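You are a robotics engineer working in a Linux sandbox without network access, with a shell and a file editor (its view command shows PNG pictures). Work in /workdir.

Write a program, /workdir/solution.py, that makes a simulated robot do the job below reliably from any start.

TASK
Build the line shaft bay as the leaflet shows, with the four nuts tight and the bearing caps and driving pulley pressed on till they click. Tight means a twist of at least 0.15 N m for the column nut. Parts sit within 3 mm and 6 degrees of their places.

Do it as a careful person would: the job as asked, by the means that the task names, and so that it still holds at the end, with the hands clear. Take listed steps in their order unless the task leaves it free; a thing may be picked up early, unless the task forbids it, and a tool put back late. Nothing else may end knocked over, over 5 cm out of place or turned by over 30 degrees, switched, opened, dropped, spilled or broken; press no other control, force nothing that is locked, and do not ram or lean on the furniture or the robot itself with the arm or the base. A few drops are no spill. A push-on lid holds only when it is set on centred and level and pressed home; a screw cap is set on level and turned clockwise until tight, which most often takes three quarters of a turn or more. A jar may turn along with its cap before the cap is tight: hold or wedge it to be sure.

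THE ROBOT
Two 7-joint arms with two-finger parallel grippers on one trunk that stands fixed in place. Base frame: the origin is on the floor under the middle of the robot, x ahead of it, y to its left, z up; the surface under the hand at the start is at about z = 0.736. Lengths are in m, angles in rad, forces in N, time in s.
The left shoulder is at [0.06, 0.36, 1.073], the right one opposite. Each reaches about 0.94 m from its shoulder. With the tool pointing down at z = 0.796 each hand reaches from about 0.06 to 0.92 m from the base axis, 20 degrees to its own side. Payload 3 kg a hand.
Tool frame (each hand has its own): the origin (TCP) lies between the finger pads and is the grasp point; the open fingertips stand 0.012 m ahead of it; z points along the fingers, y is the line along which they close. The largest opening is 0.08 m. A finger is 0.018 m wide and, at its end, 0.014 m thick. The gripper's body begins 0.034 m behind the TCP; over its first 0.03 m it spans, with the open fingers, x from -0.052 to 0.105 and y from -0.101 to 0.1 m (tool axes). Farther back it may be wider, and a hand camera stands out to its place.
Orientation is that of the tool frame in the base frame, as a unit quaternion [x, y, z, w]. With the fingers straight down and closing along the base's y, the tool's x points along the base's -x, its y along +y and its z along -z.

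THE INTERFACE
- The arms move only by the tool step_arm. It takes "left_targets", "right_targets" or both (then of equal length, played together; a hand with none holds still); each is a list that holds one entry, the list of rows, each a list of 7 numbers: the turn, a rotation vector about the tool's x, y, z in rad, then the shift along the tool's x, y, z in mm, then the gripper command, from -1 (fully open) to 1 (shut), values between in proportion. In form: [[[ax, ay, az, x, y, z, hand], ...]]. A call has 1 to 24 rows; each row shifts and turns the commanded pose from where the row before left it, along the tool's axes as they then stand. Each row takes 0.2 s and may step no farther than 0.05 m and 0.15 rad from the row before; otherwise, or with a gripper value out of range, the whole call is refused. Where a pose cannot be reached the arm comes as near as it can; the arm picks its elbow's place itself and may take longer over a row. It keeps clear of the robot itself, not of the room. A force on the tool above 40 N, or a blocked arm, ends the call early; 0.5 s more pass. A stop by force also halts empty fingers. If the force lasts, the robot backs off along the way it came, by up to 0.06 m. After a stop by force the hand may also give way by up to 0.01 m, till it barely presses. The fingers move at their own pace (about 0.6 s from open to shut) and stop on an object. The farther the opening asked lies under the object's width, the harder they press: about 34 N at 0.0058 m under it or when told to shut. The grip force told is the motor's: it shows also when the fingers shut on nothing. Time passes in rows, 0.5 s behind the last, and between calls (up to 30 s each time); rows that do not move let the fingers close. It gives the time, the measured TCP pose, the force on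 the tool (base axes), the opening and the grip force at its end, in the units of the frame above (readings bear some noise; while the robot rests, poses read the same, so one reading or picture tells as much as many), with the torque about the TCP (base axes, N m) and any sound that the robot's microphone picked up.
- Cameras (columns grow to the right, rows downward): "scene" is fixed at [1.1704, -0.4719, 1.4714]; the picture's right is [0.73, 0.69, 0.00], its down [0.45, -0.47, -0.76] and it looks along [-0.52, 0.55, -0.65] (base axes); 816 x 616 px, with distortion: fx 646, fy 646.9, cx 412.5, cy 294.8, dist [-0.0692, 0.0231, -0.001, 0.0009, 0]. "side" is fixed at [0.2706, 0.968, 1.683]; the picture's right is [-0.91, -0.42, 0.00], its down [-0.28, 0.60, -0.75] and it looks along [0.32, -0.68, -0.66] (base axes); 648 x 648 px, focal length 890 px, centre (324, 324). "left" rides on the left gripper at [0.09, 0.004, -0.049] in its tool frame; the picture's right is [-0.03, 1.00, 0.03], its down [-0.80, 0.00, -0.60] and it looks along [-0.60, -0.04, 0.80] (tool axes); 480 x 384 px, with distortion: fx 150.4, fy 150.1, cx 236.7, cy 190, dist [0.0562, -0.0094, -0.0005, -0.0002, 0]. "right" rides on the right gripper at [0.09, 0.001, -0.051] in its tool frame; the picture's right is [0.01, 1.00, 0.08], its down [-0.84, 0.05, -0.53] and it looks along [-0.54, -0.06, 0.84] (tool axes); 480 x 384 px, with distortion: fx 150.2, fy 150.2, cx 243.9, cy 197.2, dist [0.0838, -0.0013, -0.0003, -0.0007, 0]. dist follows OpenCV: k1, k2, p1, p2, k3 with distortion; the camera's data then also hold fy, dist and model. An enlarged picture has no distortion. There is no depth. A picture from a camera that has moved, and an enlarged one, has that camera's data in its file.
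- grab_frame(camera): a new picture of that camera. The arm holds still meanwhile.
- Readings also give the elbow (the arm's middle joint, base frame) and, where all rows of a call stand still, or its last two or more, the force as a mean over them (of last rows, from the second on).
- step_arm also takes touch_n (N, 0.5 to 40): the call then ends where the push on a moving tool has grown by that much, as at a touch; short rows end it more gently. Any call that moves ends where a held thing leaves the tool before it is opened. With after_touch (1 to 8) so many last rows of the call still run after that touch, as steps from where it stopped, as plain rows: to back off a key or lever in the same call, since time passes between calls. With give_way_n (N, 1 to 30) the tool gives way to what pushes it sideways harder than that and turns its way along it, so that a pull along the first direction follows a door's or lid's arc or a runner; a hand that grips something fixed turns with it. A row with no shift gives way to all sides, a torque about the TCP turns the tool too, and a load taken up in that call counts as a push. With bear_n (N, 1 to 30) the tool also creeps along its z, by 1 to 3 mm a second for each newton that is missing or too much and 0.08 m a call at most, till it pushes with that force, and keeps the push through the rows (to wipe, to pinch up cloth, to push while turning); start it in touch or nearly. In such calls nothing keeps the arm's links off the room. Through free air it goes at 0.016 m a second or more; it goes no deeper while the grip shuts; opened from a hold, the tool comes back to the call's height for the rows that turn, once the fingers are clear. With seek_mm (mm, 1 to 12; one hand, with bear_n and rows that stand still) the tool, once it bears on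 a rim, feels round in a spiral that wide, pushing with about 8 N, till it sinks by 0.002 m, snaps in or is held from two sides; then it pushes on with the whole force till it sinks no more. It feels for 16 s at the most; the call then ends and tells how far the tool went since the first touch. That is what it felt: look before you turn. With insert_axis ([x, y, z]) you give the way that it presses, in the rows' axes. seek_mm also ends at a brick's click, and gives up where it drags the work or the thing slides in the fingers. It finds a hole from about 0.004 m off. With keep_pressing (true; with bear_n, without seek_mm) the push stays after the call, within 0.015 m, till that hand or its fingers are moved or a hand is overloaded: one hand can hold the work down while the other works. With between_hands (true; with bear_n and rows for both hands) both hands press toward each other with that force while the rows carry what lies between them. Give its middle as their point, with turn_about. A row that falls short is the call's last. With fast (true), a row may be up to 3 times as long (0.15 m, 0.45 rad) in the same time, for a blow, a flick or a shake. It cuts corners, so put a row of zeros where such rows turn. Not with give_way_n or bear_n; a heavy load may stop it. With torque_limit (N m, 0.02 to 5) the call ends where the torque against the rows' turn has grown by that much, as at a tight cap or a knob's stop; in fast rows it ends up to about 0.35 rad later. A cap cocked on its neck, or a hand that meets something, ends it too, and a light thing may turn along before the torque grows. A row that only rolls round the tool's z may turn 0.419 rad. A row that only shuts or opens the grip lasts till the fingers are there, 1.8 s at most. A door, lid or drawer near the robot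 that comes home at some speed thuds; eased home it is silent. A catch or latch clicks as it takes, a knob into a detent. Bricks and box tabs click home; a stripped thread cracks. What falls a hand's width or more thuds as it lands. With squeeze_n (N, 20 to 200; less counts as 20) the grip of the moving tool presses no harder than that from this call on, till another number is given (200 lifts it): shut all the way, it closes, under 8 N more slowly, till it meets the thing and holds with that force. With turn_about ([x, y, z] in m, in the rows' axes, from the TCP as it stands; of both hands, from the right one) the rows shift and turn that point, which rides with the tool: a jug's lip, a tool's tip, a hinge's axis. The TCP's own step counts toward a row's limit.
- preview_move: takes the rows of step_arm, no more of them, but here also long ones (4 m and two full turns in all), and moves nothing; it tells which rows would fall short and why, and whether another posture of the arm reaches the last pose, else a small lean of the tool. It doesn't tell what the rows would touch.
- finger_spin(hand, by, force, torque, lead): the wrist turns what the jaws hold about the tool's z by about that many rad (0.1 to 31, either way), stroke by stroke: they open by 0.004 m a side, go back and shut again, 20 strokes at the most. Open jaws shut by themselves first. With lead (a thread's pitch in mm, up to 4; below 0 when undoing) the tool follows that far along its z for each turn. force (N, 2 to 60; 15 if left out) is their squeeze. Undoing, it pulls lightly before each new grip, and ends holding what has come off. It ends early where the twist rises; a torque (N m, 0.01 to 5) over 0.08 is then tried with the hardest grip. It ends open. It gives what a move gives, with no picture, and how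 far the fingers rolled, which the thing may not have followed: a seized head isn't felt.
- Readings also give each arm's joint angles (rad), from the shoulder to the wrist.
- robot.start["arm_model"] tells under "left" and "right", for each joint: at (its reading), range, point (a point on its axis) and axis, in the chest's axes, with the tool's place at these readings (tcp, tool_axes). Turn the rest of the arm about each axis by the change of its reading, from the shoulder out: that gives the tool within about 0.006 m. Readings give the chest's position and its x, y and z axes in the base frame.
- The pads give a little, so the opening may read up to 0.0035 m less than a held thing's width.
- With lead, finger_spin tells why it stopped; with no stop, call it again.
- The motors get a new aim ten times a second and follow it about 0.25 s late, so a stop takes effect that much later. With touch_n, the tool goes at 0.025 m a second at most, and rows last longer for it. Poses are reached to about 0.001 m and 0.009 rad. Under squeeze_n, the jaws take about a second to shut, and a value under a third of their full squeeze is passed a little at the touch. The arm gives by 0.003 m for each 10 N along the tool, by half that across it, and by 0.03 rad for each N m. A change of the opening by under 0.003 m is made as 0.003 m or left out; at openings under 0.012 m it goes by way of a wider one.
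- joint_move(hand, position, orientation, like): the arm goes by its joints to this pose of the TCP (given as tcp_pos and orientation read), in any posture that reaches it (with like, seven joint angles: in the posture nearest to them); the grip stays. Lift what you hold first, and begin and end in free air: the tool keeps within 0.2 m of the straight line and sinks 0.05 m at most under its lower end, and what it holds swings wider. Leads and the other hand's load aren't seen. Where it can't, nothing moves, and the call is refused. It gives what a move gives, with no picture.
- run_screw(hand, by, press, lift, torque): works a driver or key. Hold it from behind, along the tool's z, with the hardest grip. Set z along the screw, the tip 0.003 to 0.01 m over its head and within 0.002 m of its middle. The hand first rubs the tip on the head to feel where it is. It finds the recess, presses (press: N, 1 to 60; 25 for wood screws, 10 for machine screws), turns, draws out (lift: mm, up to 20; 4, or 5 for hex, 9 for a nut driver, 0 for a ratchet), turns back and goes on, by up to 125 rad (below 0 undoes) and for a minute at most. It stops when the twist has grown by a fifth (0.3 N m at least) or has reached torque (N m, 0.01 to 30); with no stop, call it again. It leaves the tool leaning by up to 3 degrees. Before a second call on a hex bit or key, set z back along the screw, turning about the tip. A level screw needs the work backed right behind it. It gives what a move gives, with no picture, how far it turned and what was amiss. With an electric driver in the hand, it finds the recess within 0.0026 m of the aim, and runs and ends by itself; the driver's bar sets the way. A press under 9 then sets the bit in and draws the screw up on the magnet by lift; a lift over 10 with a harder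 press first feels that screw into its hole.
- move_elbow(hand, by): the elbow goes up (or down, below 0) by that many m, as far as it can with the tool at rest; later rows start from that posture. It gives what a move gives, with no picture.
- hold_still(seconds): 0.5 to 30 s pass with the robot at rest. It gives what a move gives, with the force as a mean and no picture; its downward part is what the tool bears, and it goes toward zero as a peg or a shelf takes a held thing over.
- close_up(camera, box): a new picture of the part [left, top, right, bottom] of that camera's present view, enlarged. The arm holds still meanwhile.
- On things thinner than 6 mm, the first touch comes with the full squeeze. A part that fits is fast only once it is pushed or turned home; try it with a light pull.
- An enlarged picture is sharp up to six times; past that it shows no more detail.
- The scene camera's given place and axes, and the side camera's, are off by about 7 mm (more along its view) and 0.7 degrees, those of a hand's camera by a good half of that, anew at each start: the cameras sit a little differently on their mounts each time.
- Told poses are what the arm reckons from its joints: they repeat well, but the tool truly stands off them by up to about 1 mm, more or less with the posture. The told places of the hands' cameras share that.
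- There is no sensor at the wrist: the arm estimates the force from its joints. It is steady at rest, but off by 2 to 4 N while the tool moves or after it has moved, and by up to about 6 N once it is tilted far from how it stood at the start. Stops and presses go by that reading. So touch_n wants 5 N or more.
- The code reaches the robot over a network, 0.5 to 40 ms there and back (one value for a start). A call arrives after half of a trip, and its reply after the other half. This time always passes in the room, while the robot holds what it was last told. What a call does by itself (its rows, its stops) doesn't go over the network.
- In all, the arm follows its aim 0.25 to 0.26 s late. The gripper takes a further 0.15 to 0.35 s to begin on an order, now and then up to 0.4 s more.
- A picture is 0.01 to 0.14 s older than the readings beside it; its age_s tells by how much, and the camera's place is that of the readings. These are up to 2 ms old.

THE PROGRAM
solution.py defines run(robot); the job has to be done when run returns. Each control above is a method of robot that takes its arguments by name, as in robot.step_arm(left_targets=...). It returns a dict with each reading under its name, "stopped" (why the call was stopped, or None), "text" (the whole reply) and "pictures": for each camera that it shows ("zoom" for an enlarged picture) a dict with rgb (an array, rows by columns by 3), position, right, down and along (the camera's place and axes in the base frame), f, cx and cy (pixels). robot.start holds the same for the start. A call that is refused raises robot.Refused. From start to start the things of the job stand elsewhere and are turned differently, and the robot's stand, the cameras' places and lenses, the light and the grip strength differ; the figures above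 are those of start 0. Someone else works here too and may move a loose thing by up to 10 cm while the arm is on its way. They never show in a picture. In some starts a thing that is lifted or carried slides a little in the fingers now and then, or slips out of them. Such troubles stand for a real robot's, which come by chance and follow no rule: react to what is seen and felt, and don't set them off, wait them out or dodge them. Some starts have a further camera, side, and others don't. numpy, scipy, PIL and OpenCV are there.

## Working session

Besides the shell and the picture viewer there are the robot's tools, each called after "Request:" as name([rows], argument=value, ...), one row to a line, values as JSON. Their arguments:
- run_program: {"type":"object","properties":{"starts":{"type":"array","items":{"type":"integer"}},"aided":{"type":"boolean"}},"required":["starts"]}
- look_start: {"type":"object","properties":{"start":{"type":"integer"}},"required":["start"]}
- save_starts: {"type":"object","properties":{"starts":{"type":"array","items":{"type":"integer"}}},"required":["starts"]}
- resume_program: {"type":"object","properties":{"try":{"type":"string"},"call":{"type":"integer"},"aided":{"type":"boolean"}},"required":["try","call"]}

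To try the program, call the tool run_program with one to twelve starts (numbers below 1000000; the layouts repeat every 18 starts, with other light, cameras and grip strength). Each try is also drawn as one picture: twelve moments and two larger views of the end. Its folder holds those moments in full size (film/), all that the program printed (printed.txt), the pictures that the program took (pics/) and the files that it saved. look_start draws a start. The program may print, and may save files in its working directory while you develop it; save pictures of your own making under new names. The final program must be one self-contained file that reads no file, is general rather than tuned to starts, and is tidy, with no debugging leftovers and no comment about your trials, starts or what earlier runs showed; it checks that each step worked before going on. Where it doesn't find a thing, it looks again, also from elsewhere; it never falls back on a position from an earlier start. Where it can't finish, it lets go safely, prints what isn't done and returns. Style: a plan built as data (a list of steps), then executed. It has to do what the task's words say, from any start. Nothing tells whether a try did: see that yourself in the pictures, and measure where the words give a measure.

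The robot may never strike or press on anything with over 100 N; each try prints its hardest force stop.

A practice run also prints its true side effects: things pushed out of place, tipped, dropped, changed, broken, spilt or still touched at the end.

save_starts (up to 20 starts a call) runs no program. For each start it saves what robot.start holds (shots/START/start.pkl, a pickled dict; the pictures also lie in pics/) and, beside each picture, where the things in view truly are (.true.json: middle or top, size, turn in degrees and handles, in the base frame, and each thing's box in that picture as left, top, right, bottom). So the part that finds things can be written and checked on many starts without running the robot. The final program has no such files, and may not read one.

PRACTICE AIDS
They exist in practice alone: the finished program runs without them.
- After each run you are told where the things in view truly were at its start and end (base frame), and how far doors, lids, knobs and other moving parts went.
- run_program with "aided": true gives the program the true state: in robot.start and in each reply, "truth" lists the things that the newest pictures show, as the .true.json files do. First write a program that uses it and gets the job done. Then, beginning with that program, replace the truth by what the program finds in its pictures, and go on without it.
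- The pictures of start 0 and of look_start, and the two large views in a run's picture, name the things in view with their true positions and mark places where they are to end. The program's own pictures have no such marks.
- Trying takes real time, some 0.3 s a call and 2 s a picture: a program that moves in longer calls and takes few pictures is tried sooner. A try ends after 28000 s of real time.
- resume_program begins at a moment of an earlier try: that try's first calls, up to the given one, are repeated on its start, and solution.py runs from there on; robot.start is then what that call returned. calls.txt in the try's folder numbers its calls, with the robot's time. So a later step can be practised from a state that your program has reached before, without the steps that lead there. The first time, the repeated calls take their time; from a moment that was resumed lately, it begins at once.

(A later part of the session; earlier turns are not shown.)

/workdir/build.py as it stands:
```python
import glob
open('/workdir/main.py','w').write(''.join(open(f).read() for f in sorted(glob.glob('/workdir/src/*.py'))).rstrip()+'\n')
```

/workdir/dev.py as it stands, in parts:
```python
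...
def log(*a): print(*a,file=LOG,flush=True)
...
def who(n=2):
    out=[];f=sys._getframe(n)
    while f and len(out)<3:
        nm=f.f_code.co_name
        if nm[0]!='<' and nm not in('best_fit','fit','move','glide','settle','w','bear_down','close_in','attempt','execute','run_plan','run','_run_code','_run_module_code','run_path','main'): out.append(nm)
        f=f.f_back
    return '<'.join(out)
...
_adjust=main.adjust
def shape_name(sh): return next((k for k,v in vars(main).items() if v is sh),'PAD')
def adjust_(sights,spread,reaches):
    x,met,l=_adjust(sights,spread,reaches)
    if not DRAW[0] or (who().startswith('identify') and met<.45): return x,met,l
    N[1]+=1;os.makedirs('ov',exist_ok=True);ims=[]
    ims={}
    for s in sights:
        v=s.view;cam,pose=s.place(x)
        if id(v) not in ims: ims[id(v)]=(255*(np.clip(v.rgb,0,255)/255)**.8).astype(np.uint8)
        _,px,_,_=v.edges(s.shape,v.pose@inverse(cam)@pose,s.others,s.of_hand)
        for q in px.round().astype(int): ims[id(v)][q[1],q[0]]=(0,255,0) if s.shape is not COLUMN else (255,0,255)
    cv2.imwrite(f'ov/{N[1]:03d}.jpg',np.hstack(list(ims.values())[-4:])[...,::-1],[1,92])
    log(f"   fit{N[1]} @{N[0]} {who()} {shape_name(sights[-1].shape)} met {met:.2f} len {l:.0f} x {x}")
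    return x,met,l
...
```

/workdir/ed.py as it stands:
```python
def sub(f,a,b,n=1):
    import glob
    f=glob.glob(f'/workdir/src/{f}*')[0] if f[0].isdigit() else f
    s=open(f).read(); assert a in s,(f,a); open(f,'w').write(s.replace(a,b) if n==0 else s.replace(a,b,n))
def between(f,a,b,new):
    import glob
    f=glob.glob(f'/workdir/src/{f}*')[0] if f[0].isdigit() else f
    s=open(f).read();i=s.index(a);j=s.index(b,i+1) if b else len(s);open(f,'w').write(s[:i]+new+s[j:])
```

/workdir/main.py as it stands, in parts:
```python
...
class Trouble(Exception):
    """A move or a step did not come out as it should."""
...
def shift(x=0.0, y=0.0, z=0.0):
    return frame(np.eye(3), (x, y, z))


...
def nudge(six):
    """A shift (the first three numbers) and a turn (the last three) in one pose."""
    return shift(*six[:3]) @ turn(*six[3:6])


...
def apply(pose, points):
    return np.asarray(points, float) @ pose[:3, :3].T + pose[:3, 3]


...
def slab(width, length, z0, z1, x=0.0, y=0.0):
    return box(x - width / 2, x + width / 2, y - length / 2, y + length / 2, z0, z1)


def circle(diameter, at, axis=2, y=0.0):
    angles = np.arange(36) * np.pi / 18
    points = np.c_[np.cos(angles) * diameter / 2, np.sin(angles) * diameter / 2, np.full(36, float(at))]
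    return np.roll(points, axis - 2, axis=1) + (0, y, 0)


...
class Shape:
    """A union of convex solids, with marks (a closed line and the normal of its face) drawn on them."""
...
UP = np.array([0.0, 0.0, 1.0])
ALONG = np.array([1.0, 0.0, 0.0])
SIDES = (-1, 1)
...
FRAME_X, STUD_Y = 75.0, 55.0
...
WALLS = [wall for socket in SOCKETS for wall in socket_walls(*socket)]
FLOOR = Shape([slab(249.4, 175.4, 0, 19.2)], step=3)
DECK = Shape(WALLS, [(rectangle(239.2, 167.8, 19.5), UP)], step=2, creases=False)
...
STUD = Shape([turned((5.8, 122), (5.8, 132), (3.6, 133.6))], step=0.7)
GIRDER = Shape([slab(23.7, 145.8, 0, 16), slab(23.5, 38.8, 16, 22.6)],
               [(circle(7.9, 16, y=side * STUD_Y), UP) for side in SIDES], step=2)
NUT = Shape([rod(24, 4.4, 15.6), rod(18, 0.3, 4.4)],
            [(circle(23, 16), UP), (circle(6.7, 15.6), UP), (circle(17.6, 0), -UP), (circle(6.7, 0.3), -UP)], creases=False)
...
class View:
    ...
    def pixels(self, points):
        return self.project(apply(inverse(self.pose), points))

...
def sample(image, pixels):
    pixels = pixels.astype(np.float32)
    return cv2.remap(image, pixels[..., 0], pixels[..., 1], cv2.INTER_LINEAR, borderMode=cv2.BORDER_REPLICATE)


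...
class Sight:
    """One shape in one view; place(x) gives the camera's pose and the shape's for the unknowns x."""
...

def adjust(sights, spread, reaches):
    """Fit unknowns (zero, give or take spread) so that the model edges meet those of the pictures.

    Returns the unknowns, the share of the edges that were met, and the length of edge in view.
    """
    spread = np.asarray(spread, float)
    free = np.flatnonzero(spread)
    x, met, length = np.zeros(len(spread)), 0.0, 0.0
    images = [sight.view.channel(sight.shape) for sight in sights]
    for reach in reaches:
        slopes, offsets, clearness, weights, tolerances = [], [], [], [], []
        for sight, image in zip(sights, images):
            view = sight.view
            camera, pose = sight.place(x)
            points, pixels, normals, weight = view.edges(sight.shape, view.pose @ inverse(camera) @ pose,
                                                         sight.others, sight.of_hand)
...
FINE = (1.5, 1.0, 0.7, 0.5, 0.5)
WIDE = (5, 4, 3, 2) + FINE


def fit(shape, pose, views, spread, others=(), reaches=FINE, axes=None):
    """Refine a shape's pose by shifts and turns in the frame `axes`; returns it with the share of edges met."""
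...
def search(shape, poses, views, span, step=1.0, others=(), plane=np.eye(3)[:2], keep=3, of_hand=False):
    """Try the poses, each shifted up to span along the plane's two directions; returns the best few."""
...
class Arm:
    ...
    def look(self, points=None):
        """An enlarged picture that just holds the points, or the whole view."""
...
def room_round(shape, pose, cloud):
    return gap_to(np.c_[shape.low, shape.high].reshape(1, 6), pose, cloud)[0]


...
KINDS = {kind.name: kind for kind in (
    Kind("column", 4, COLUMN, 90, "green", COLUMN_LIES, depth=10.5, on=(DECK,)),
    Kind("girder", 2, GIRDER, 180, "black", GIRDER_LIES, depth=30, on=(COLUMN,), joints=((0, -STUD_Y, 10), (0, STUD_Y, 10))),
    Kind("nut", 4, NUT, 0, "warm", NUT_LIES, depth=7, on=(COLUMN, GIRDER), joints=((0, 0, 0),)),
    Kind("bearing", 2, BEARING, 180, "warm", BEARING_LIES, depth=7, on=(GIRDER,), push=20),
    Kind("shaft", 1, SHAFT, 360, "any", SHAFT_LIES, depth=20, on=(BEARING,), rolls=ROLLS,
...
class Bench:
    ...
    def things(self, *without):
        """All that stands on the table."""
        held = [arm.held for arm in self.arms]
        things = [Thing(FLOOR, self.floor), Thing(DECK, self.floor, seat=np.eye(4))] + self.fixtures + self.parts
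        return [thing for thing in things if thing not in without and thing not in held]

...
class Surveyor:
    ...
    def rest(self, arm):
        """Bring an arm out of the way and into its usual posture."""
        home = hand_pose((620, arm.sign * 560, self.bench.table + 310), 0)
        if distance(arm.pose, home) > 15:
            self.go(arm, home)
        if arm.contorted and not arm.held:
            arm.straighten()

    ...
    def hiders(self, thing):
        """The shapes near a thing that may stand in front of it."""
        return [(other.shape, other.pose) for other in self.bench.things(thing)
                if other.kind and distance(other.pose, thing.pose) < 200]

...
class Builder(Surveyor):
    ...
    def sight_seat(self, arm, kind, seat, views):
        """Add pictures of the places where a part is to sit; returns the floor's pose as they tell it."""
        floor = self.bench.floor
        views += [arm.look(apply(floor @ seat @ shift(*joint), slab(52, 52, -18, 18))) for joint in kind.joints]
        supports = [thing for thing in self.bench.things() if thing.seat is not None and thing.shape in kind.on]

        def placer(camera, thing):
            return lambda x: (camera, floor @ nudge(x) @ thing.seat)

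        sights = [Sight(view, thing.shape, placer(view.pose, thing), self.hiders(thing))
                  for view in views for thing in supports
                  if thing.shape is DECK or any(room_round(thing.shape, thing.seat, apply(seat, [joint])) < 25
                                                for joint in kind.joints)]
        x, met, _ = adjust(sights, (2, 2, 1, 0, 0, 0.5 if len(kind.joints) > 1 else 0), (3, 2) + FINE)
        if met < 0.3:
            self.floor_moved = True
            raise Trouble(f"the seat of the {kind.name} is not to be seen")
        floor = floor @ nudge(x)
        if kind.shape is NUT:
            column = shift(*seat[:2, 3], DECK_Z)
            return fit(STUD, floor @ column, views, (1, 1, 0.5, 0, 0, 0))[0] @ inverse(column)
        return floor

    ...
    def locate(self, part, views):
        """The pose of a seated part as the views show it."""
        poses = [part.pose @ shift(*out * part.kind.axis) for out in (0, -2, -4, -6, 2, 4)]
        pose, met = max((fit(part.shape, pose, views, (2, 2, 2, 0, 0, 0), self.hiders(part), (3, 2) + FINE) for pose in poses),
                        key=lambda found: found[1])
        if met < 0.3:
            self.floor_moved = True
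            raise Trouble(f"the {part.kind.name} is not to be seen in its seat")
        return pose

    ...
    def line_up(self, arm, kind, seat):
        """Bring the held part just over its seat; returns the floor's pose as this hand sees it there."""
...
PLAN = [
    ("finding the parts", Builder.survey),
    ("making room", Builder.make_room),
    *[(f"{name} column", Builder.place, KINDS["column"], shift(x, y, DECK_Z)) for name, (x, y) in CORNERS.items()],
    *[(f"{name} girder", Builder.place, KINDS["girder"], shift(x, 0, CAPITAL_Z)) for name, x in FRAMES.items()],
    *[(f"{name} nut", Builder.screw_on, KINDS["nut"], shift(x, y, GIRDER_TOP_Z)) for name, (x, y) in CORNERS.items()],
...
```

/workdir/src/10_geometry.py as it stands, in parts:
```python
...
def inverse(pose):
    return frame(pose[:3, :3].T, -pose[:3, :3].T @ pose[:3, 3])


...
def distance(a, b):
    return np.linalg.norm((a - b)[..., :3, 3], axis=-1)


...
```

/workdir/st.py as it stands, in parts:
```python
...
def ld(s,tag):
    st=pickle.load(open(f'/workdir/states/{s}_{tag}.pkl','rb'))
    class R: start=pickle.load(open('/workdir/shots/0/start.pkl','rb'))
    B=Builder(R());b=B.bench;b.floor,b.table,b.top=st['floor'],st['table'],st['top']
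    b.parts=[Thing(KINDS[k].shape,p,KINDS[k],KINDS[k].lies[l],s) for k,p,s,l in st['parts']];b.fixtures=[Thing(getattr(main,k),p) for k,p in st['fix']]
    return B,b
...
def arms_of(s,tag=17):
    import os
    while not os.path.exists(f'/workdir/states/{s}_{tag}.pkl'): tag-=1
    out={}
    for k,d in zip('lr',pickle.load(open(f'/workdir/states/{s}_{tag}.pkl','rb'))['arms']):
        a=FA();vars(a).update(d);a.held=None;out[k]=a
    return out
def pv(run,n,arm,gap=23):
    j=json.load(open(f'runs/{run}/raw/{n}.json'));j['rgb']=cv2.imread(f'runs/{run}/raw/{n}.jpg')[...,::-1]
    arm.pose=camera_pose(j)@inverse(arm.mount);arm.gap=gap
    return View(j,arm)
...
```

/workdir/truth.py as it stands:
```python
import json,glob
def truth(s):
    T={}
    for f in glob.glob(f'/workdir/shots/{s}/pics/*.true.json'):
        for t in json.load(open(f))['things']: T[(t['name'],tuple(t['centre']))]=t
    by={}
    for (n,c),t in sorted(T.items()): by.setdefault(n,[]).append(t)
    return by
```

View /workdir/v/a.png

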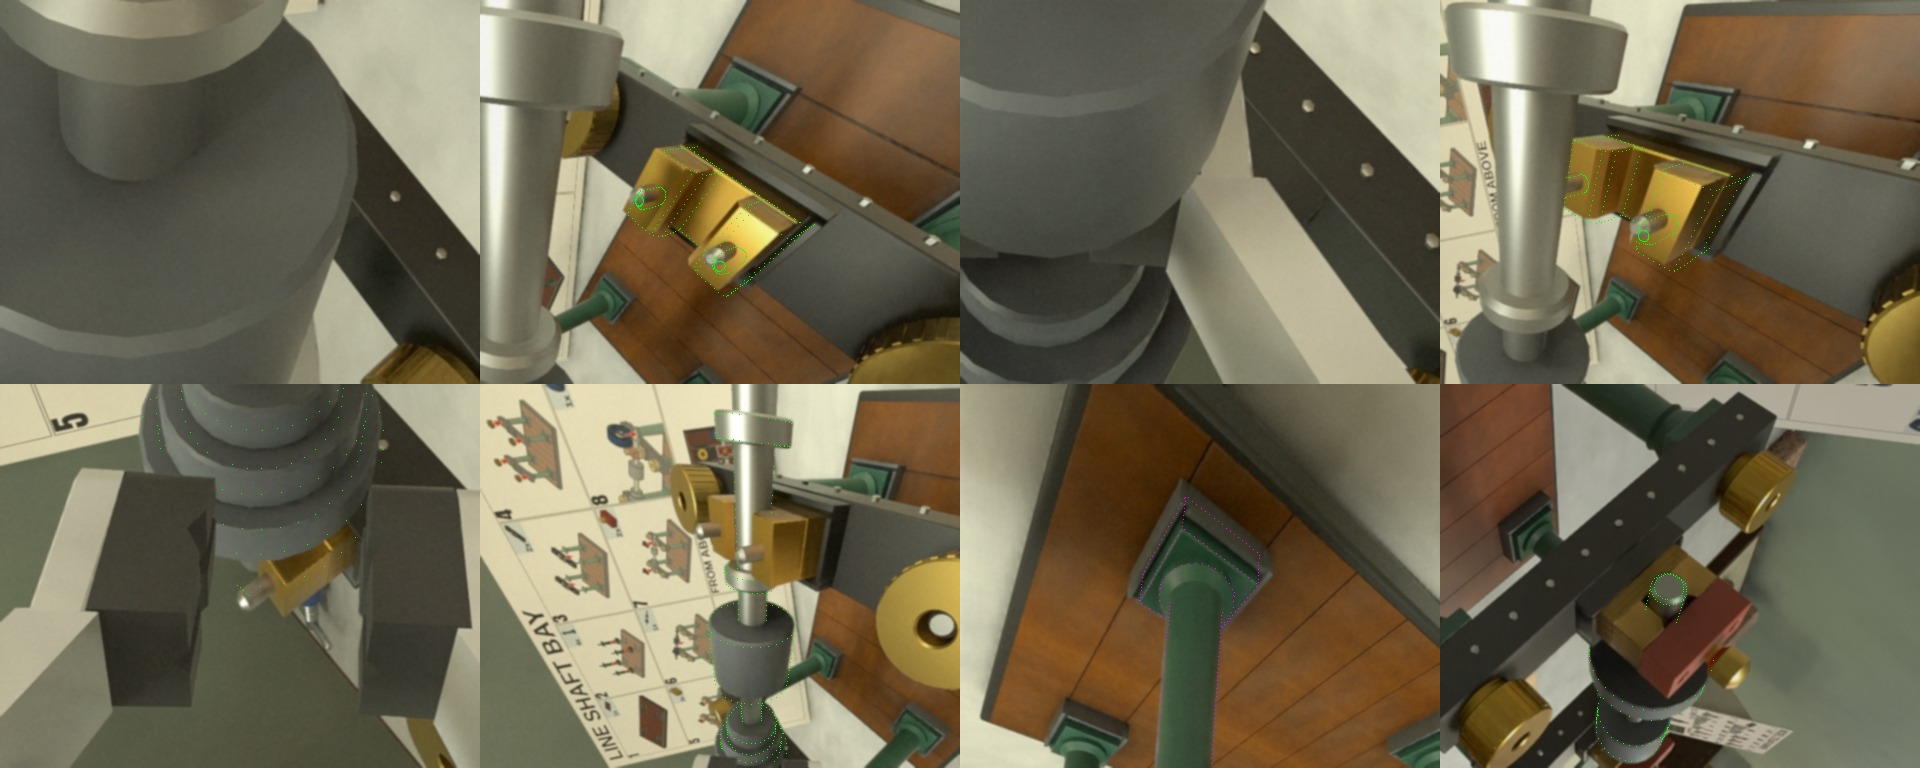

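```bash
cd /workdir && cat > t25.py <<'EOF'
from st import *
np.set_printoptions(precision=2,suppress=True,linewidth=200)
def trial(s,tag,run,ns,sd,kindname,gap):
    B,b=ld(s,tag);B2,b2=ld(s,tag+1);A=arms_of(s)
    K=KINDS[kindname];seat=PLAN[tag][3]
    views=[pv(run,n,A[sd],gap) for n in ns]
    sup=[t for t in b.things() if t.seat is not None and t.shape in K.on and any(room_round(t.shape,t.seat,apply(seat,[j]))<25 for j in K.joints)]
    for st in [(0,0,0),(2,0,0),(-2,0,0),(0,2,0),(0,-2,0),(0,0,2),(0,0,-2)]:
        floor=b.floor@shift(*st)
        def placer(camera, thing): return lambda x: (camera, floor @ nudge(x) @ thing.seat)
        sights=[Sight(v,t.shape,placer(v.pose,t),B.hiders(t)) for v in views for t in sup]
        x,met,l=adjust(sights,(2,2,1,0,0,.5*(len(K.joints)>1)),(3,2)+FINE);print(st,x[:3]+st,x[5].round(2),round(met,2),round(l))
trial(48,14,'034_start48',[897,904],'r','shaft',9.5)
trial(49,12,'034_start49',[701,705],'r','bearing',31.7)
trial(49,12,'034_start49',[688,692],'r','bearing',31.7)
EOF
python3 t25.py
```

```text
(0, 0, 0) [ 1.02 -0.77  0.79] 0.31 0.39 619
(2, 0, 0) [1.05 0.59 1.36] 0.15 0.47 614
(-2, 0, 0) [-2.08 -0.64  0.91] 0.2 0.29 617
(0, 2, 0) [ 0.58  1.57 -0.05] 0.31 0.77 608
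(0, -2, 0) [ 0.59 -1.88 -0.03] 0.03 0.42 614
(0, 0, 2) [0.74 1.2  0.23] 0.53 0.77 614
(0, 0, -2) [ 0.11 -0.76 -1.6 ] 0.09 0.42 608
(0, 0, 0) [ 0.82  0.37 -0.69] 0.0 0.4 447
(2, 0, 0) [2.14 0.43 0.68] 0.0 0.63 444
(-2, 0, 0) [ 0.32  0.74 -1.24] 0.0 0.45 448
(0, 2, 0) [ 0.72  1.42 -0.81] 0.0 0.43 448
(0, -2, 0) [ 0.38 -2.58 -1.15] 0.0 0.45 443
(0, 0, 2) [ 0.99  0.17 -0.48] 0.0 0.42 445
(0, 0, -2) [ 0.28  0.76 -1.32] 0.0 0.45 448
(0, 0, 0) [0.24 0.78 0.53] 0.0 0.55 447
(2, 0, 0) [0.75 0.63 1.04] 0.0 0.56 446
(-2, 0, 0) [-1.77  1.08 -1.73] 0.0 0.46 428
(0, 2, 0) [0.09 0.79 0.39] 0.0 0.58 447
(0, -2, 0) [ 0.74 -3.14  1.05] 0.0 0.53 442
(0, 0, 2) [0.79 0.57 1.12] 0.0 0.56 446
(0, 0, -2) [0.06 0.78 0.32] 0.0 0.59 447
```

```bash
cd /workdir && sed -n 110,195p src/10_geometry.py; cat > t26.py <<'EOF'
from st import *
np.set_printoptions(precision=2,suppress=True,linewidth=200)
ims=[]
for s,tag,run,ns,sd in ((40,12,'034_start40',[778,782],'l'),(53,13,'034_start53',[730,734],'r'),(49,12,'034_start49',[688,692],'r')):
    B,b=ld(s,tag);A=arms_of(s);seat=PLAN[tag][3]
    views=[pv(run,n,A[sd],31.7) for n in ns]
    g=[t for t in b.parts if t.shape is GIRDER and distance(t.seat,seat)<30][0]
    pose,met=max((fit(GIRDER,shift(*st)@g.pose,views,(2,2,1,0,0,1),B.hiders(g),(3,2)+FINE) for st in np.vstack([np.zeros(3),2*np.eye(3),-2*np.eye(3)])),key=lambda f:f[1]);print(met)
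    v=views[1];sg=np.sign(apply(inverse(pose),v.pose[:3,3])[0])
    Y,Z=np.meshgrid(np.arange(-40,40,.05),np.arange(24,-2,-.05))
    im=sample(v.rgb,v.pixels(apply(pose,np.dstack([sg*12.1+0*Y,Y,Z]))));im=(255*np.clip(im/160,0,1)**.6).astype(np.uint8)
    im[:,::100]=im[:,::100]//2+np.uint8((0,100,0));im[80::100]=im[80::100]//2+np.uint8((0,100,0));ims.append(im)
cv2.imwrite('v/a.png',np.vstack(ims)[...,::-1])
EOF
python3 t26.py
```

```text
def box(x0, x1, y0, y1, z0, z1):
    return np.array(list(itertools.product((x0, x1), (y0, y1), (z0, z1))), float)


def slab(width, length, z0, z1, x=0.0, y=0.0):
    return box(x - width / 2, x + width / 2, y - length / 2, y + length / 2, z0, z1)


def circle(diameter, at, axis=2, y=0.0):
    angles = np.arange(36) * np.pi / 18
    points = np.c_[np.cos(angles) * diameter / 2, np.sin(angles) * diameter / 2, np.full(36, float(at))]
    return np.roll(points, axis - 2, axis=1) + (0, y, 0)


def turned(*profile, axis=2, y=0.0):
    """A convex body of revolution, from pairs of a diameter and a place along the axis."""
    return np.vstack([circle(diameter, at, axis, y) for diameter, at in profile])


def rod(diameter, start, end, axis=2, y=0.0):
    return turned((diameter, start), (diameter, end), axis=axis, y=y)


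def rectangle(width, length, z, x=0.0, y=0.0):
    return slab(width, length, z, z, x, y)[[0, 4, 6, 2]]


class Shape:
    """A union of convex solids, with marks (a closed line and the normal of its face) drawn on them."""

    def __init__(self, solids, marks=(), step=1.5, creases=True):
        self.solids, self.planes, lines, skin = solids, [], [], []
        for corners in solids:
            hull = ConvexHull(corners)
            self.planes.append(np.unique(hull.equations.round(5), axis=0))
            for i, others in enumerate(hull.neighbors):
                for j in others[others > i]:
                    n1, n2 = hull.equations[i, :3], hull.equations[j, :3]
                    if n1 @ n2 < 0.9999:
                        a, b = corners[np.intersect1d(hull.simplices[i], hull.simplices[j])]
                        lines.append((a, b, n1, n2, creases and n1 @ n2 < 0.8))
                skin.append(self._cover(*corners[hull.simplices[i]], 2 * step))
        for outline, normal in marks:
            lines += [(a, b, normal, normal, True) for a, b in zip(outline, np.roll(outline, 1, axis=0))]
        samples = []
        for a, b, n1, n2, crease in lines:
            length = np.linalg.norm(b - a)
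            count = max(1, int(length / step))
            samples += [np.r_[a + (b - a) * (k + 0.5) / count, (b - a) / length, n1, n2, crease, min(1, length / step)]
                        for k in range(count)]
        self.samples = np.array(samples)
        points = np.vstack(skin or [self.samples[:, :3]])
        self.cloud = points[np.unique((points / (2 * step)).round(), axis=0, return_index=True)[1]]
        self.low, self.high = points.min(0), points.max(0)
        self.corners = box(*np.c_[self.low, self.high].ravel())
        self.middle = (self.low + self.high) / 2

    @staticmethod
    def _cover(a, b, c, step):
        count = int(max(np.linalg.norm(b - a), np.linalg.norm(c - a), np.linalg.norm(c - b)) / step) + 1
        u, v = np.mgrid[:count + 1, :count + 1].reshape(2, -1)
        keep = u + v <= count
        return a + np.outer(u[keep] / count, b - a) + np.outer(v[keep] / count, c - a)

    def hides(self, points, eye, margin=-0.15):
        """For each point, whether this shape stands between it and the eye."""
        hidden = np.zeros(len(points), bool)
        for planes in self.planes:
            outside = points @ planes[:, :3].T + planes[:, 3] - margin
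            rate = (eye - points) @ planes[:, :3].T + 1e-9
            cross = -outside / rate
            enter = np.where(rate < 0, cross, 0).max(1)
            leave = np.where(rate > 0, cross, 1).min(1)
            hidden |= np.maximum(enter, 0) < np.minimum(leave, 1)
        return hidden

    def edges(self, eye):
        """Points, directions and weights of the edges that an eye sees."""
        s = self.samples
        first = ((eye - s[:, :3]) * s[:, 6:9]).sum(1) > 0
        second = ((eye - s[:, :3]) * s[:, 9:12]).sum(1) > 0
        s = s[(first != second) | (first & (s[:, 12] > 0))]
        s = s[~self.hides(s[:, :3], eye)]
        return s[:, :3], s[:, 3:6], s[:, 13]


0.7052307815626431
0.8062192113898324
0.644528786163159
```

View /workdir/v/a.png

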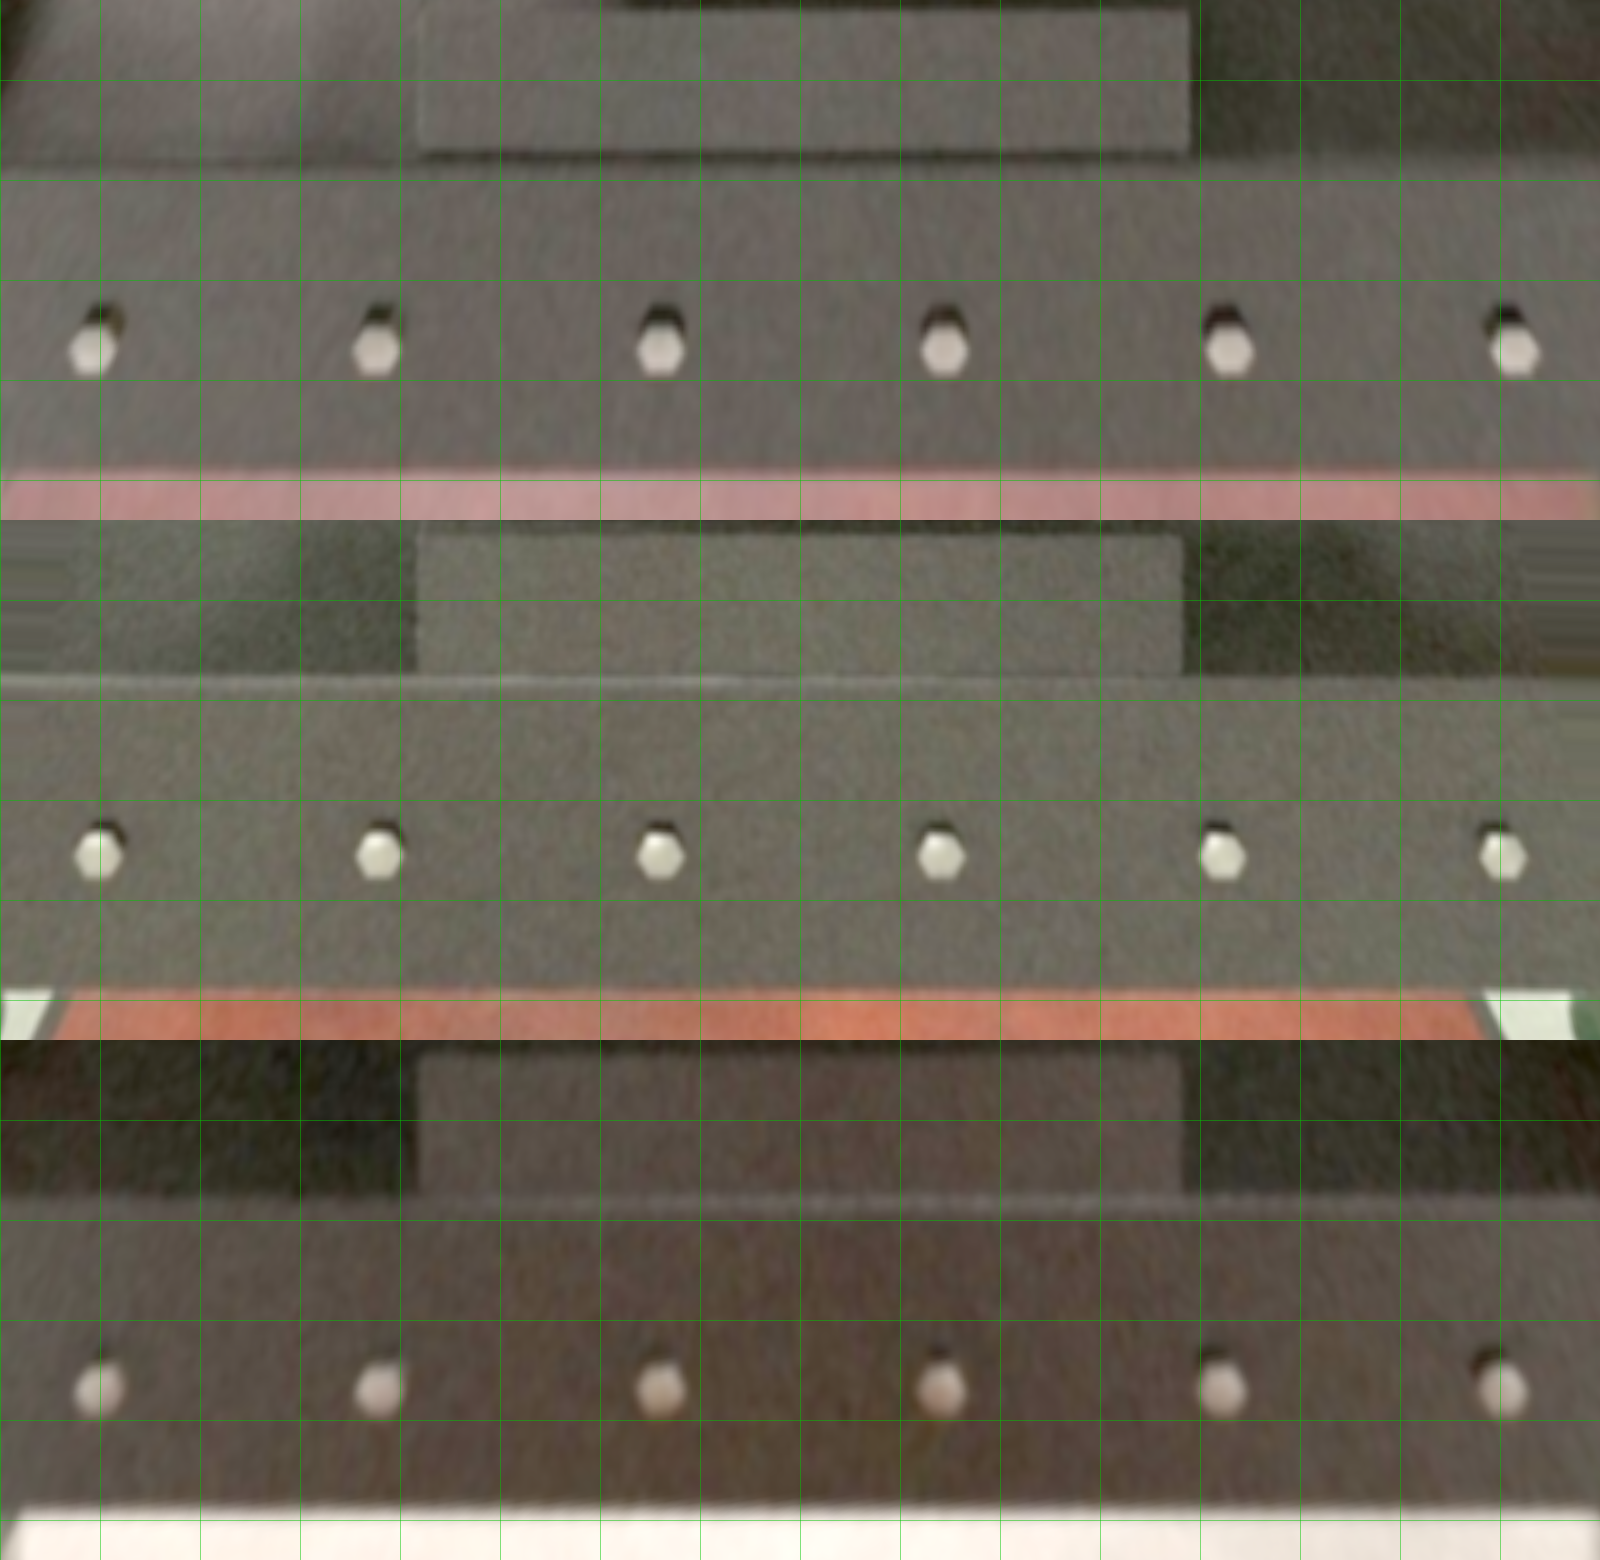

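```bash
cd /workdir && cat > e_.py <<'EOF'
from ed import *
sub('20','''               [(circle(7.9, 16, y=side * STUD_Y), UP) for side in SIDES], step=2)''','''               [(circle(7.9, 16, y=side * STUD_Y), UP) for side in SIDES] + RIVETS, step=2)''')
sub('20','''FLOOR = Shape(''','''RIVETS = [(circle(2.5, side * 13, 0, y)[::6] + 8 * UP, side * ALONG) for side in SIDES for y in range(-63, 64, 14)]
FLOOR = Shape(''')
sub('30','def adjust(sights, spread, reaches):','def adjust(sights, spread, reaches, first=0):')
sub('30','x, met, length = np.zeros(len(spread)), 0.0, 0.0','x, met, length = np.zeros(len(spread)) + first, 0.0, 0.0')
sub('30','''WIDE = (5, 4, 3, 2) + FINE
''','''WIDE = (5, 4, 3, 2) + FINE
RESTARTS = np.vstack([np.zeros(6), 2 * np.eye(6)[:3], -2 * np.eye(6)[:3]])
''')
between('70','''        def placer(camera, thing):''','''        if kind.shape is NUT:''','''        def placer(camera, thing):
            return lambda x: (camera, floor @ seat @ nudge(x) @ inverse(seat) @ thing.seat)

        sights = [Sight(view, thing.shape, placer(view.pose, thing), self.hiders(thing))
                  for view in views for thing in supports
                  if thing.shape is DECK or any(room_round(thing.shape, thing.seat, [joint]) < 25 for joint in joints)]
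        x, met, _ = max((adjust(sights, (2, 2, 1, 0, 0, 0.4 if len(joints) > 1 else 1), (3, 2) + FINE, first)
                         for first in RESTARTS), key=lambda found: found[1])
        if met < 0.3:
            self.floor_moved = True
            raise Trouble(f"the seat of the {kind.name} is not to be seen")
        floor = floor @ seat @ nudge(x) @ inverse(seat)
''')
sub('70','''        floor = self.bench.floor
        views += [arm.look(apply(floor @ seat @ shift(*joint), slab(52, 52, -18, 18))) for joint in kind.joints]
''','''        floor, joints, seat = self.bench.floor, apply(seat, kind.joints), shift(*seat[:3, 3])
        views += [arm.look(apply(floor, joint + slab(52, 52, -18, 18))) for joint in joints]
''')
sub('70','''        poses = [part.pose @ shift(*out * part.kind.axis) for out in (0, -2, -4, -6, 2, 4)]
''','''        poses = [part.pose @ nudge(first) for first in RESTARTS] + [part.pose @ shift(*out * part.kind.axis) for out in (-6, -4, 4)]
''')
sub('dev.py','''def adjust_(sights,spread,reaches):
    x,met,l=_adjust(sights,spread,reaches)
''','''LAST=[None,0]
def adjust_(sights,spread,reaches,*more):
    x,met,l=_adjust(sights,spread,reaches,*more)
    key=(N[0],who().split('<')[0],sights[-1].shape if sights else None)
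    if key==LAST[0] and key[1] in('sight_seat','locate','sight') and met<LAST[1]: return x,met,l
    LAST[:]=key,met
''')
EOF
python3 e_.py && python3 build.py && cat > t25.py <<'EOF'
from st import *
np.set_printoptions(precision=2,suppress=True,linewidth=200)
# replay sight_seat on stored pictures
def seats(run):
    txt=open(f'runs/{run}/log.txt').read()
    for blk in txt.split('===== ')[1:]:
        k=int(blk.split()[0])
        f=re.findall(r'fit\d+ @(\d+) sight_seat\S* (?!STUD)\w+ met ([\d.]+) len \d+ x \[([^\]]*)\]',blk)
        m=re.search(r'step (.) arrive<line_up.* g([\d.]+)/',blk)
        if len(f)>=2: yield k,f[:2],m.group(1),float(m.group(2))
if __name__=='__main__':
  kinds=sys.argv[1].split(',')
  for run in sorted(glob.glob('runs/034_*')):
    run=run[5:];s=int(run.split('start')[1]);A=arms_of(s)
    for k,f,sd,gap in seats(run):
        K=PLAN[k][2];seat=PLAN[k][3]@shift(z=6*(K.name=='nut'))
        if K.name not in kinds: continue
        B,b=ld(s,k);ns=[int(n)-j for n,_,_ in f for j in range(len(K.joints))[::-1]]
        views=[pv(run,n,A[sd],gap) for n in ns];a=A[sd];rest=views[len(views)//2:];a.look=lambda p:rest.pop(0)
        res=[];ad=main.adjust
        def w(*a):
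            r=ad(*a);res.append(r);return r
        main.adjust=w;t0=time.time()
        F=B.sight_seat(a,K,seat,views[:len(views)//2]);main.adjust=ad
        x,met,l=max(res[:7],key=lambda r:r[1])
        print(run[9:],k,'old',f[1][1],np.array(f[1][2].split(),float)[[0,1,2,5]],'first %.2f'%res[0][1],'best %.2f'%met,x[[0,1,2,5]],'%.1fs'%(time.time()-t0))
EOF
python3 t25.py bearing
```

```text
36 12 old 0.56 [-0.48  0.97  0.44  0.  ] first 0.62 best 0.65 [-1.12  0.95  0.48  0.96] 0.5s
36 13 old 0.71 [0.03 0.97 0.44 0.  ] first 0.74 best 0.74 [ 0.49  1.04 -0.47  0.34] 0.5s
37 12 old 0.68 [0.44 0.08 0.09 0.  ] first 0.74 best 0.78 [0.78 0.05 0.3  0.42] 0.5s
37 13 old 0.54 [0.05 0.13 0.34 0.  ] first 0.73 best 0.74 [-0.24  0.13  0.    1.27] 0.5s
38 12 old 0.54 [-0.31  0.52 -0.08  0.  ] first 0.68 best 0.68 [-0.79  0.55 -0.17  0.67] 0.5s
38 13 old 0.51 [0.15 0.09 0.41 0.  ] first 0.64 best 0.65 [ 0.18  0.2  -0.02  0.12] 0.5s
40 12 old 0.53 [0.51 0.7  0.55 0.  ] first 0.73 best 0.73 [0.03 0.69 0.68 1.16] 0.5s
40 13 old 0.58 [-0.06  1.39 -0.37  0.  ] first 0.56 best 0.57 [-0.01  1.49 -0.45  0.22] 0.4s
43 12 old 0.57 [0.11 0.62 0.43 0.  ] first 0.71 best 0.72 [0.01 0.56 0.61 1.09] 0.4s
43 13 old 0.65 [ 0.34 -0.36  0.54  0.  ] first 0.73 best 0.73 [ 0.23 -0.41  0.45  0.47] 0.4s
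48 12 old 0.56 [ 0.41  1.07 -1.4   0.  ] first 0.77 best 0.77 [ 0.04  1.1  -1.43  1.06] 0.4s
48 13 old 0.57 [ 0.4   0.99 -1.34  0.  ] first 0.74 best 0.74 [ 0.36  0.99 -1.48  0.77] 0.4s
49 12 old 0.57 [0.72 0.64 1.   0.  ] first 0.66 best 0.66 [0.72 0.65 1.02 0.46] 0.4s
49 13 old 0.61 [0.75 0.31 0.89 0.  ] first 0.67 best 0.67 [0.7  0.26 0.87 0.34] 0.4s
50 12 old 0.62 [ 0.24 -0.21 -0.05  0.  ] first 0.73 best 0.73 [ 0.21 -0.22 -0.11  0.54] 0.4s
50 13 old 0.53 [-0.21 -0.28  0.34  0.  ] first 0.74 best 0.74 [-0.44 -0.19 -0.11  1.22] 0.5s
51 12 old 0.49 [0.2  0.25 0.04 0.  ] first 0.72 best 0.72 [0.25 0.27 0.07 1.15] 0.5s
51 13 old 0.61 [ 0.29  0.63 -0.63  0.  ] first 0.72 best 0.72 [ 0.91  0.51 -0.06  0.78] 0.5s
53 12 old 0.60 [ 0.34  1.48 -0.54  0.  ] first 0.72 best 0.72 [0.97 1.3  0.09 0.89] 0.4s
53 13 old 0.69 [ 0.62  0.52 -0.47  0.  ] first 0.82 best 0.82 [ 1.19  0.46 -0.15  0.61] 0.5s
```

```bash
cd /workdir && python3 t25.py shaft,cap,nut,column,girder > v/t25.txt; python3 - <<'EOF'
import re,numpy as np,collections
D=collections.defaultdict(list)
for l in open('/workdir/v/t25.txt'):
    v=np.array(re.findall(r'-?\d+\.?\d*',l),float);k=int(v[1]);D['col' if k<6 else 'gir' if k<8 else 'nut' if k<12 else 'sha' if k==14 else 'cap'].append(v)
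np.set_printoptions(precision=2,suppress=True,linewidth=200)
for k,v in D.items():
    v=np.array(v);print(k,'old',np.percentile(v[:,2],[0,50]),'first',np.percentile(v[:,7],[0,50]),'best',np.percentile(v[:,8],[0,50]),'dx rms',np.sqrt(((v[:,9:12]-v[:,3:6])**2).mean(0)),'max',abs(v[:,9:12]-v[:,3:6]).max(0),'yaw',v[:,12].mean().round(2),v[:,12].std().round(2))
EOF
```

```text
col old [0.68 0.71] first [0.53 0.56] best [0.53 0.56] dx rms [0.11 0.04 0.18] max [0.21 0.07 0.24] yaw 0.1 0.11Traceback (most recent call last):
  File "/workdir/t25.py", line 24, in <module>
    F=B.sight_seat(a,K,seat,views[:len(views)//2]);main.adjust=ad
  File "/workdir/main.py", line 1532, in sight_seat
    raise Trouble(f"the seat of the {kind.name} is not to be seen")
main.Trouble: the seat of the girder is not to be seen
```

```bash
cd /workdir && python3 - <<'EOF'
from ed import *
sub('t25.py','''        res=[];''','''        g=inverse(views[-1].tool)@shift(z=K.depth+10)@b.floor@seat
        for v in views: v.held=[(K.shape,v.tool@g)]
        res=[];''')
EOF
python3 t25.py shaft,cap,nut,column,girder > v/t25.txt; cat > t25b.py <<'EOF'
import re,numpy as np,collections
D=collections.defaultdict(list)
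for l in open('/workdir/v/t25.txt'):
    v=np.array(re.findall(r'-?\d+\.?\d*',l),float);k=int(v[1]);D['col' if k<6 else 'gir' if k<8 else 'nut' if k<12 else 'sha' if k==14 else 'cap'].append(v)
np.set_printoptions(precision=2,suppress=True,linewidth=200)
for k,v in D.items():
    v=np.array(v);print(k,'old',np.percentile(v[:,2],[0,50]),'first',np.percentile(v[:,7],[0,50]),'best',np.percentile(v[:,8],[0,50]),'dx rms',np.sqrt(((v[:,9:12]-v[:,3:6])**2).mean(0)),'max',abs(v[:,9:12]-v[:,3:6]).max(0),'yaw',v[:,12].mean().round(2),v[:,12].std().round(2))
EOF
python3 t25b.py
```

```text
col old [0.54 0.74] first [0.56 0.71] best [0.58 0.71] dx rms [0.08 0.1  0.25] max [0.23 0.25 0.86] yaw 0.1 0.14
gir old [0.5  0.58] first [0.47 0.57] best [0.48 0.57] dx rms [0.44 0.35 0.22] max [1.92 0.86 0.97] yaw 0.06 0.22
nut old [0.49 0.58] first [0.48 0.59] best [0.49 0.59] dx rms [0.22 0.21 0.37] max [0.91 0.97 1.43] yaw 0.05 0.35
sha old [0.41 0.82] first [0.4  0.81] best [0.67 0.81] dx rms [0.12 0.67 0.28] max [0.37 2.1  0.87] yaw -0.07 0.21
cap old [0.72 0.81] first [0.7  0.81] best [0.71 0.81] dx rms [0.01 0.01 0.03] max [0.03 0.03 0.08] yaw 0.12 0.29
```

```bash
cd /workdir && awk '$2==6||$2==7' v/t25.txt
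```

```text
36 6 old 0.56 [ 0.05  0.62  0.06 -0.02] first 0.57 best 0.57 [0.03 0.64 0.06 0.01] 1.4s
36 7 old 0.54 [-0.39  0.2  -0.15  0.22] first 0.54 best 0.54 [-0.34  0.48 -0.17  0.18] 1.5s
37 6 old 0.60 [-0.34 -0.85  0.29  0.13] first 0.56 best 0.56 [-0.32 -1.05  0.32  0.12] 1.3s
37 7 old 0.68 [-0.13 -0.29 -0.29  0.09] first 0.66 best 0.67 [-0.13 -0.18 -0.29  0.07] 1.2s
38 6 old 0.62 [ 1.35  0.13 -0.23  0.25] first 0.60 best 0.60 [ 1.7  -0.2  -0.32 -0.05] 1.3s
38 7 old 0.50 [-1.09 -0.89  0.01  0.35] first 0.47 best 0.48 [ 0.83 -0.03 -0.02  0.46] 1.3s
40 6 old 0.52 [0.07 0.41 0.58 0.25] first 0.51 best 0.52 [ 0.06  0.59  1.55 -0.07] 1.4s
40 7 old 0.57 [ 0.14 -0.91  0.08  0.24] first 0.55 best 0.56 [ 0.15 -0.64  0.12  0.25] 1.2s
43 6 old 0.67 [-0.23  0.81  0.02  0.51] first 0.67 best 0.67 [-0.23  0.13  0.04  0.51] 1.3s
43 7 old 0.70 [-0.14  0.13  0.49 -0.12] first 0.70 best 0.71 [-0.11 -0.03  0.5  -0.1 ] 1.2s
48 6 old 0.70 [ 0.38  0.4  -1.61 -0.28] first 0.71 best 0.71 [ 0.38  0.77 -1.61 -0.28] 1.3s
48 7 old 0.63 [ 0.68 -0.37 -0.71  0.32] first 0.61 best 0.62 [ 0.68  0.05 -0.69  0.32] 1.2s
49 6 old 0.54 [-0.47  0.29  0.13 -0.12] first 0.54 best 0.56 [-0.57  0.48  0.2  -0.02] 1.5s
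49 7 old 0.59 [-0.11 -0.71 -0.08  0.14] first 0.58 best 0.58 [-0.1  -0.53 -0.09  0.14] 1.4s
50 6 old 0.57 [-0.4  -0.29 -0.55  0.17] first 0.56 best 0.56 [-0.35 -0.51 -0.54  0.12] 1.5s
50 7 old 0.67 [-0.05 -0.04  0.34 -0.33] first 0.66 best 0.67 [-0.06 -0.47  0.34 -0.33] 1.4s
51 6 old 0.53 [-0.38 -0.06 -0.28  0.14] first 0.55 best 0.55 [-0.39 -0.27 -0.23  0.1 ] 1.6s
51 7 old 0.66 [-0.87  0.1  -0.63  0.09] first 0.61 best 0.61 [-0.87  0.22 -0.58  0.04] 1.2s
53 6 old 0.56 [-0.16  0.54  0.16 -0.27] first 0.56 best 0.56 [-0.17  0.91  0.16 -0.26] 1.5s
53 7 old 0.57 [ 0.87 -0.1   0.41 -0.  ] first 0.58 best 0.58 [ 0.85 -0.08  0.37 -0.01] 1.6s
```

```bash
cd /workdir && cat > e_.py <<'EOF'
from ed import *
sub('30','def adjust(sights, spread, reaches, first=0):','def adjust(sights, spread, reaches, first=()):')
sub('30','x, met, length = np.zeros(len(spread)) + first, 0.0, 0.0','x, met, length = np.r_[first, np.zeros(len(spread) - len(first))], 0.0, 0.0')
sub('30','RESTARTS = np.vstack([np.zeros(6), 2 * np.eye(6)[:3], -2 * np.eye(6)[:3]])','RESTARTS = np.vstack([np.zeros(3), 2 * np.eye(3), -2 * np.eye(3)])')
sub('70','[part.pose @ nudge(first) for first in RESTARTS] + [part.pose @ shift(*out * part.kind.axis) for out in (-6, -4, 4)]','[part.pose @ shift(*first) for first in (*RESTARTS, *np.outer((-6, -4, 4), part.kind.axis))]')
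between('70','''        supports = [thing for thing in self.bench.things() if''','''        if met < 0.3:''','''        supports = [thing for thing in self.bench.things()
                    if thing.seat is not None and thing.shape in kind.on and room_round(thing.shape, thing.seat, joints) < 25]

        def placer(camera, thing, own):
            return lambda x: (camera, floor @ seat @ nudge(x) @ inverse(seat) @ thing.seat @ nudge(x[own:]))

        sights = [Sight(view, thing.shape, placer(view.pose, thing, 6 * number), self.hiders(thing))
                  for view in views for number, thing in enumerate(supports, 1)]
        play = (0.6, 0.6, 0, 0, 0, 3) if len(supports) > 1 else (0,) * 6
        x, met, _ = max((adjust(sights, (2, 2, 1, 0, 0, 1) + play * len(supports), (3, 2) + FINE, first)
                         for first in RESTARTS), key=lambda found: found[1])
''')
EOF
python3 e_.py && python3 build.py && python3 t25.py shaft,nut,girder > v/t25.txt; python3 t25b.py; awk '$2==6||$2==7||$2==14' v/t25.txt
```

```text
gir old [0.5  0.58] first [0.46 0.57] best [0.47 0.58] dx rms [0.46 0.38 0.24] max [1.96 0.87 0.73] yaw 0.06 0.19
nut old [0.49 0.58] first [0.54 0.67] best [0.54 0.67] dx rms [0.42 0.32 0.47] max [0.84 0.96 1.34] yaw 0.02 0.27
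sha old [0.41 0.82] first [0.4  0.82] best [0.72 0.82] dx rms [0.23 0.65 0.51] max [0.42 1.88 0.91] yaw -0.07 0.23
36 6 old 0.56 [ 0.05  0.62  0.06 -0.02] first 0.57 best 0.57 [0.03 0.59 0.06 0.01] 1.4s
36 7 old 0.54 [-0.39  0.2  -0.15  0.22] first 0.55 best 0.55 [-0.17  0.45 -0.14  0.  ] 1.5s
36 14 old 0.84 [ 0.62  1.07  0.68 -0.09] first 0.81 best 0.81 [ 0.5   0.97  0.55 -0.07] 1.4s
37 6 old 0.60 [-0.34 -0.85  0.29  0.13] first 0.56 best 0.57 [-0.48 -0.82  0.    0.17] 1.4s
37 7 old 0.68 [-0.13 -0.29 -0.29  0.09] first 0.66 best 0.66 [ 0.16 -0.48  0.44 -0.04] 1.3s
37 14 old 0.82 [-0.07  0.27 -0.43 -0.02] first 0.85 best 0.85 [ 0.12  0.36 -0.11 -0.04] 1.5s
38 6 old 0.62 [ 1.35  0.13 -0.23  0.25] first 0.59 best 0.60 [ 1.31 -0.12 -0.35  0.25] 1.4s
38 7 old 0.50 [-1.09 -0.89  0.01  0.35] first 0.46 best 0.47 [ 0.87 -0.02  0.03  0.31] 1.5s
38 14 old 0.84 [-1.57  0.67  0.35 -0.08] first 0.84 best 0.84 [-1.76  0.58  0.29 -0.05] 1.6s
40 6 old 0.52 [0.07 0.41 0.58 0.25] first 0.52 best 0.52 [0.07 0.08 0.54 0.23] 1.6s
40 7 old 0.57 [ 0.14 -0.91  0.08  0.24] first 0.57 best 0.57 [ 0.21 -0.68  0.25  0.19] 1.4s
40 14 old 0.89 [-0.19  1.    0.71  0.11] first 0.86 best 0.86 [-0.36  0.92  0.51  0.11] 1.6s
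43 6 old 0.67 [-0.23  0.81  0.02  0.51] first 0.68 best 0.68 [-0.16  0.09  0.11  0.44] 1.6s
43 7 old 0.70 [-0.14  0.13  0.49 -0.12] first 0.69 best 0.69 [-0.06 -0.1   0.66 -0.11] 1.4s
43 14 old 0.82 [ 0.1   0.6   0.28 -0.3 ] first 0.84 best 0.85 [-0.04  0.6   0.06 -0.3 ] 1.6s
48 6 old 0.70 [ 0.38  0.4  -1.61 -0.28] first 0.71 best 0.71 [ 0.38  0.7  -1.56 -0.25] 1.6s
48 7 old 0.63 [ 0.68 -0.37 -0.71  0.32] first 0.61 best 0.61 [ 0.58  0.16 -0.84  0.3 ] 1.6s
48 14 old 0.41 [ 0.96 -0.46  0.83  0.08] first 0.40 best 0.79 [ 0.55  1.42 -0.02  0.39] 1.5s
49 6 old 0.54 [-0.47  0.29  0.13 -0.12] first 0.55 best 0.56 [-0.46  0.44  0.21 -0.1 ] 1.6s
49 7 old 0.59 [-0.11 -0.71 -0.08  0.14] first 0.58 best 0.59 [-0.01 -1.31  0.16  0.08] 1.4s
49 14 old 0.69 [ 0.9   1.36  0.15 -0.17] first 0.72 best 0.72 [ 0.96  0.77  1.06 -0.21] 1.3s
50 6 old 0.57 [-0.4  -0.29 -0.55  0.17] first 0.57 best 0.57 [-0.14 -0.78 -0.56 -0.04] 1.5s
50 7 old 0.67 [-0.05 -0.04  0.34 -0.33] first 0.71 best 0.71 [-0.3  -0.2  -0.19 -0.28] 1.4s
50 14 old 0.76 [-0.26  0.32 -0.42 -0.18] first 0.77 best 0.77 [-0.1  -0.01  0.04 -0.15] 1.6s
51 6 old 0.53 [-0.38 -0.06 -0.28  0.14] first 0.57 best 0.58 [-0.35 -0.34 -0.1   0.05] 1.7s
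51 7 old 0.66 [-0.87  0.1  -0.63  0.09] first 0.59 best 0.60 [-0.69  0.21 -0.59  0.16] 1.2s
51 14 old 0.83 [ 0.14  0.6  -0.09  0.15] first 0.83 best 0.83 [ 0.1   0.62 -0.13  0.12] 1.6s
53 6 old 0.56 [-0.16  0.54  0.16 -0.27] first 0.55 best 0.56 [-0.24  0.83  0.32 -0.21] 1.6s
53 7 old 0.57 [ 0.87 -0.1   0.41 -0.  ] first 0.56 best 0.61 [ 0.88 -0.15  0.59 -0.03] 1.6s
53 14 old 0.68 [ 1.55  0.29  0.46 -0.45] first 0.80 best 0.80 [ 1.13  0.68 -0.33 -0.46] 1.6s
```

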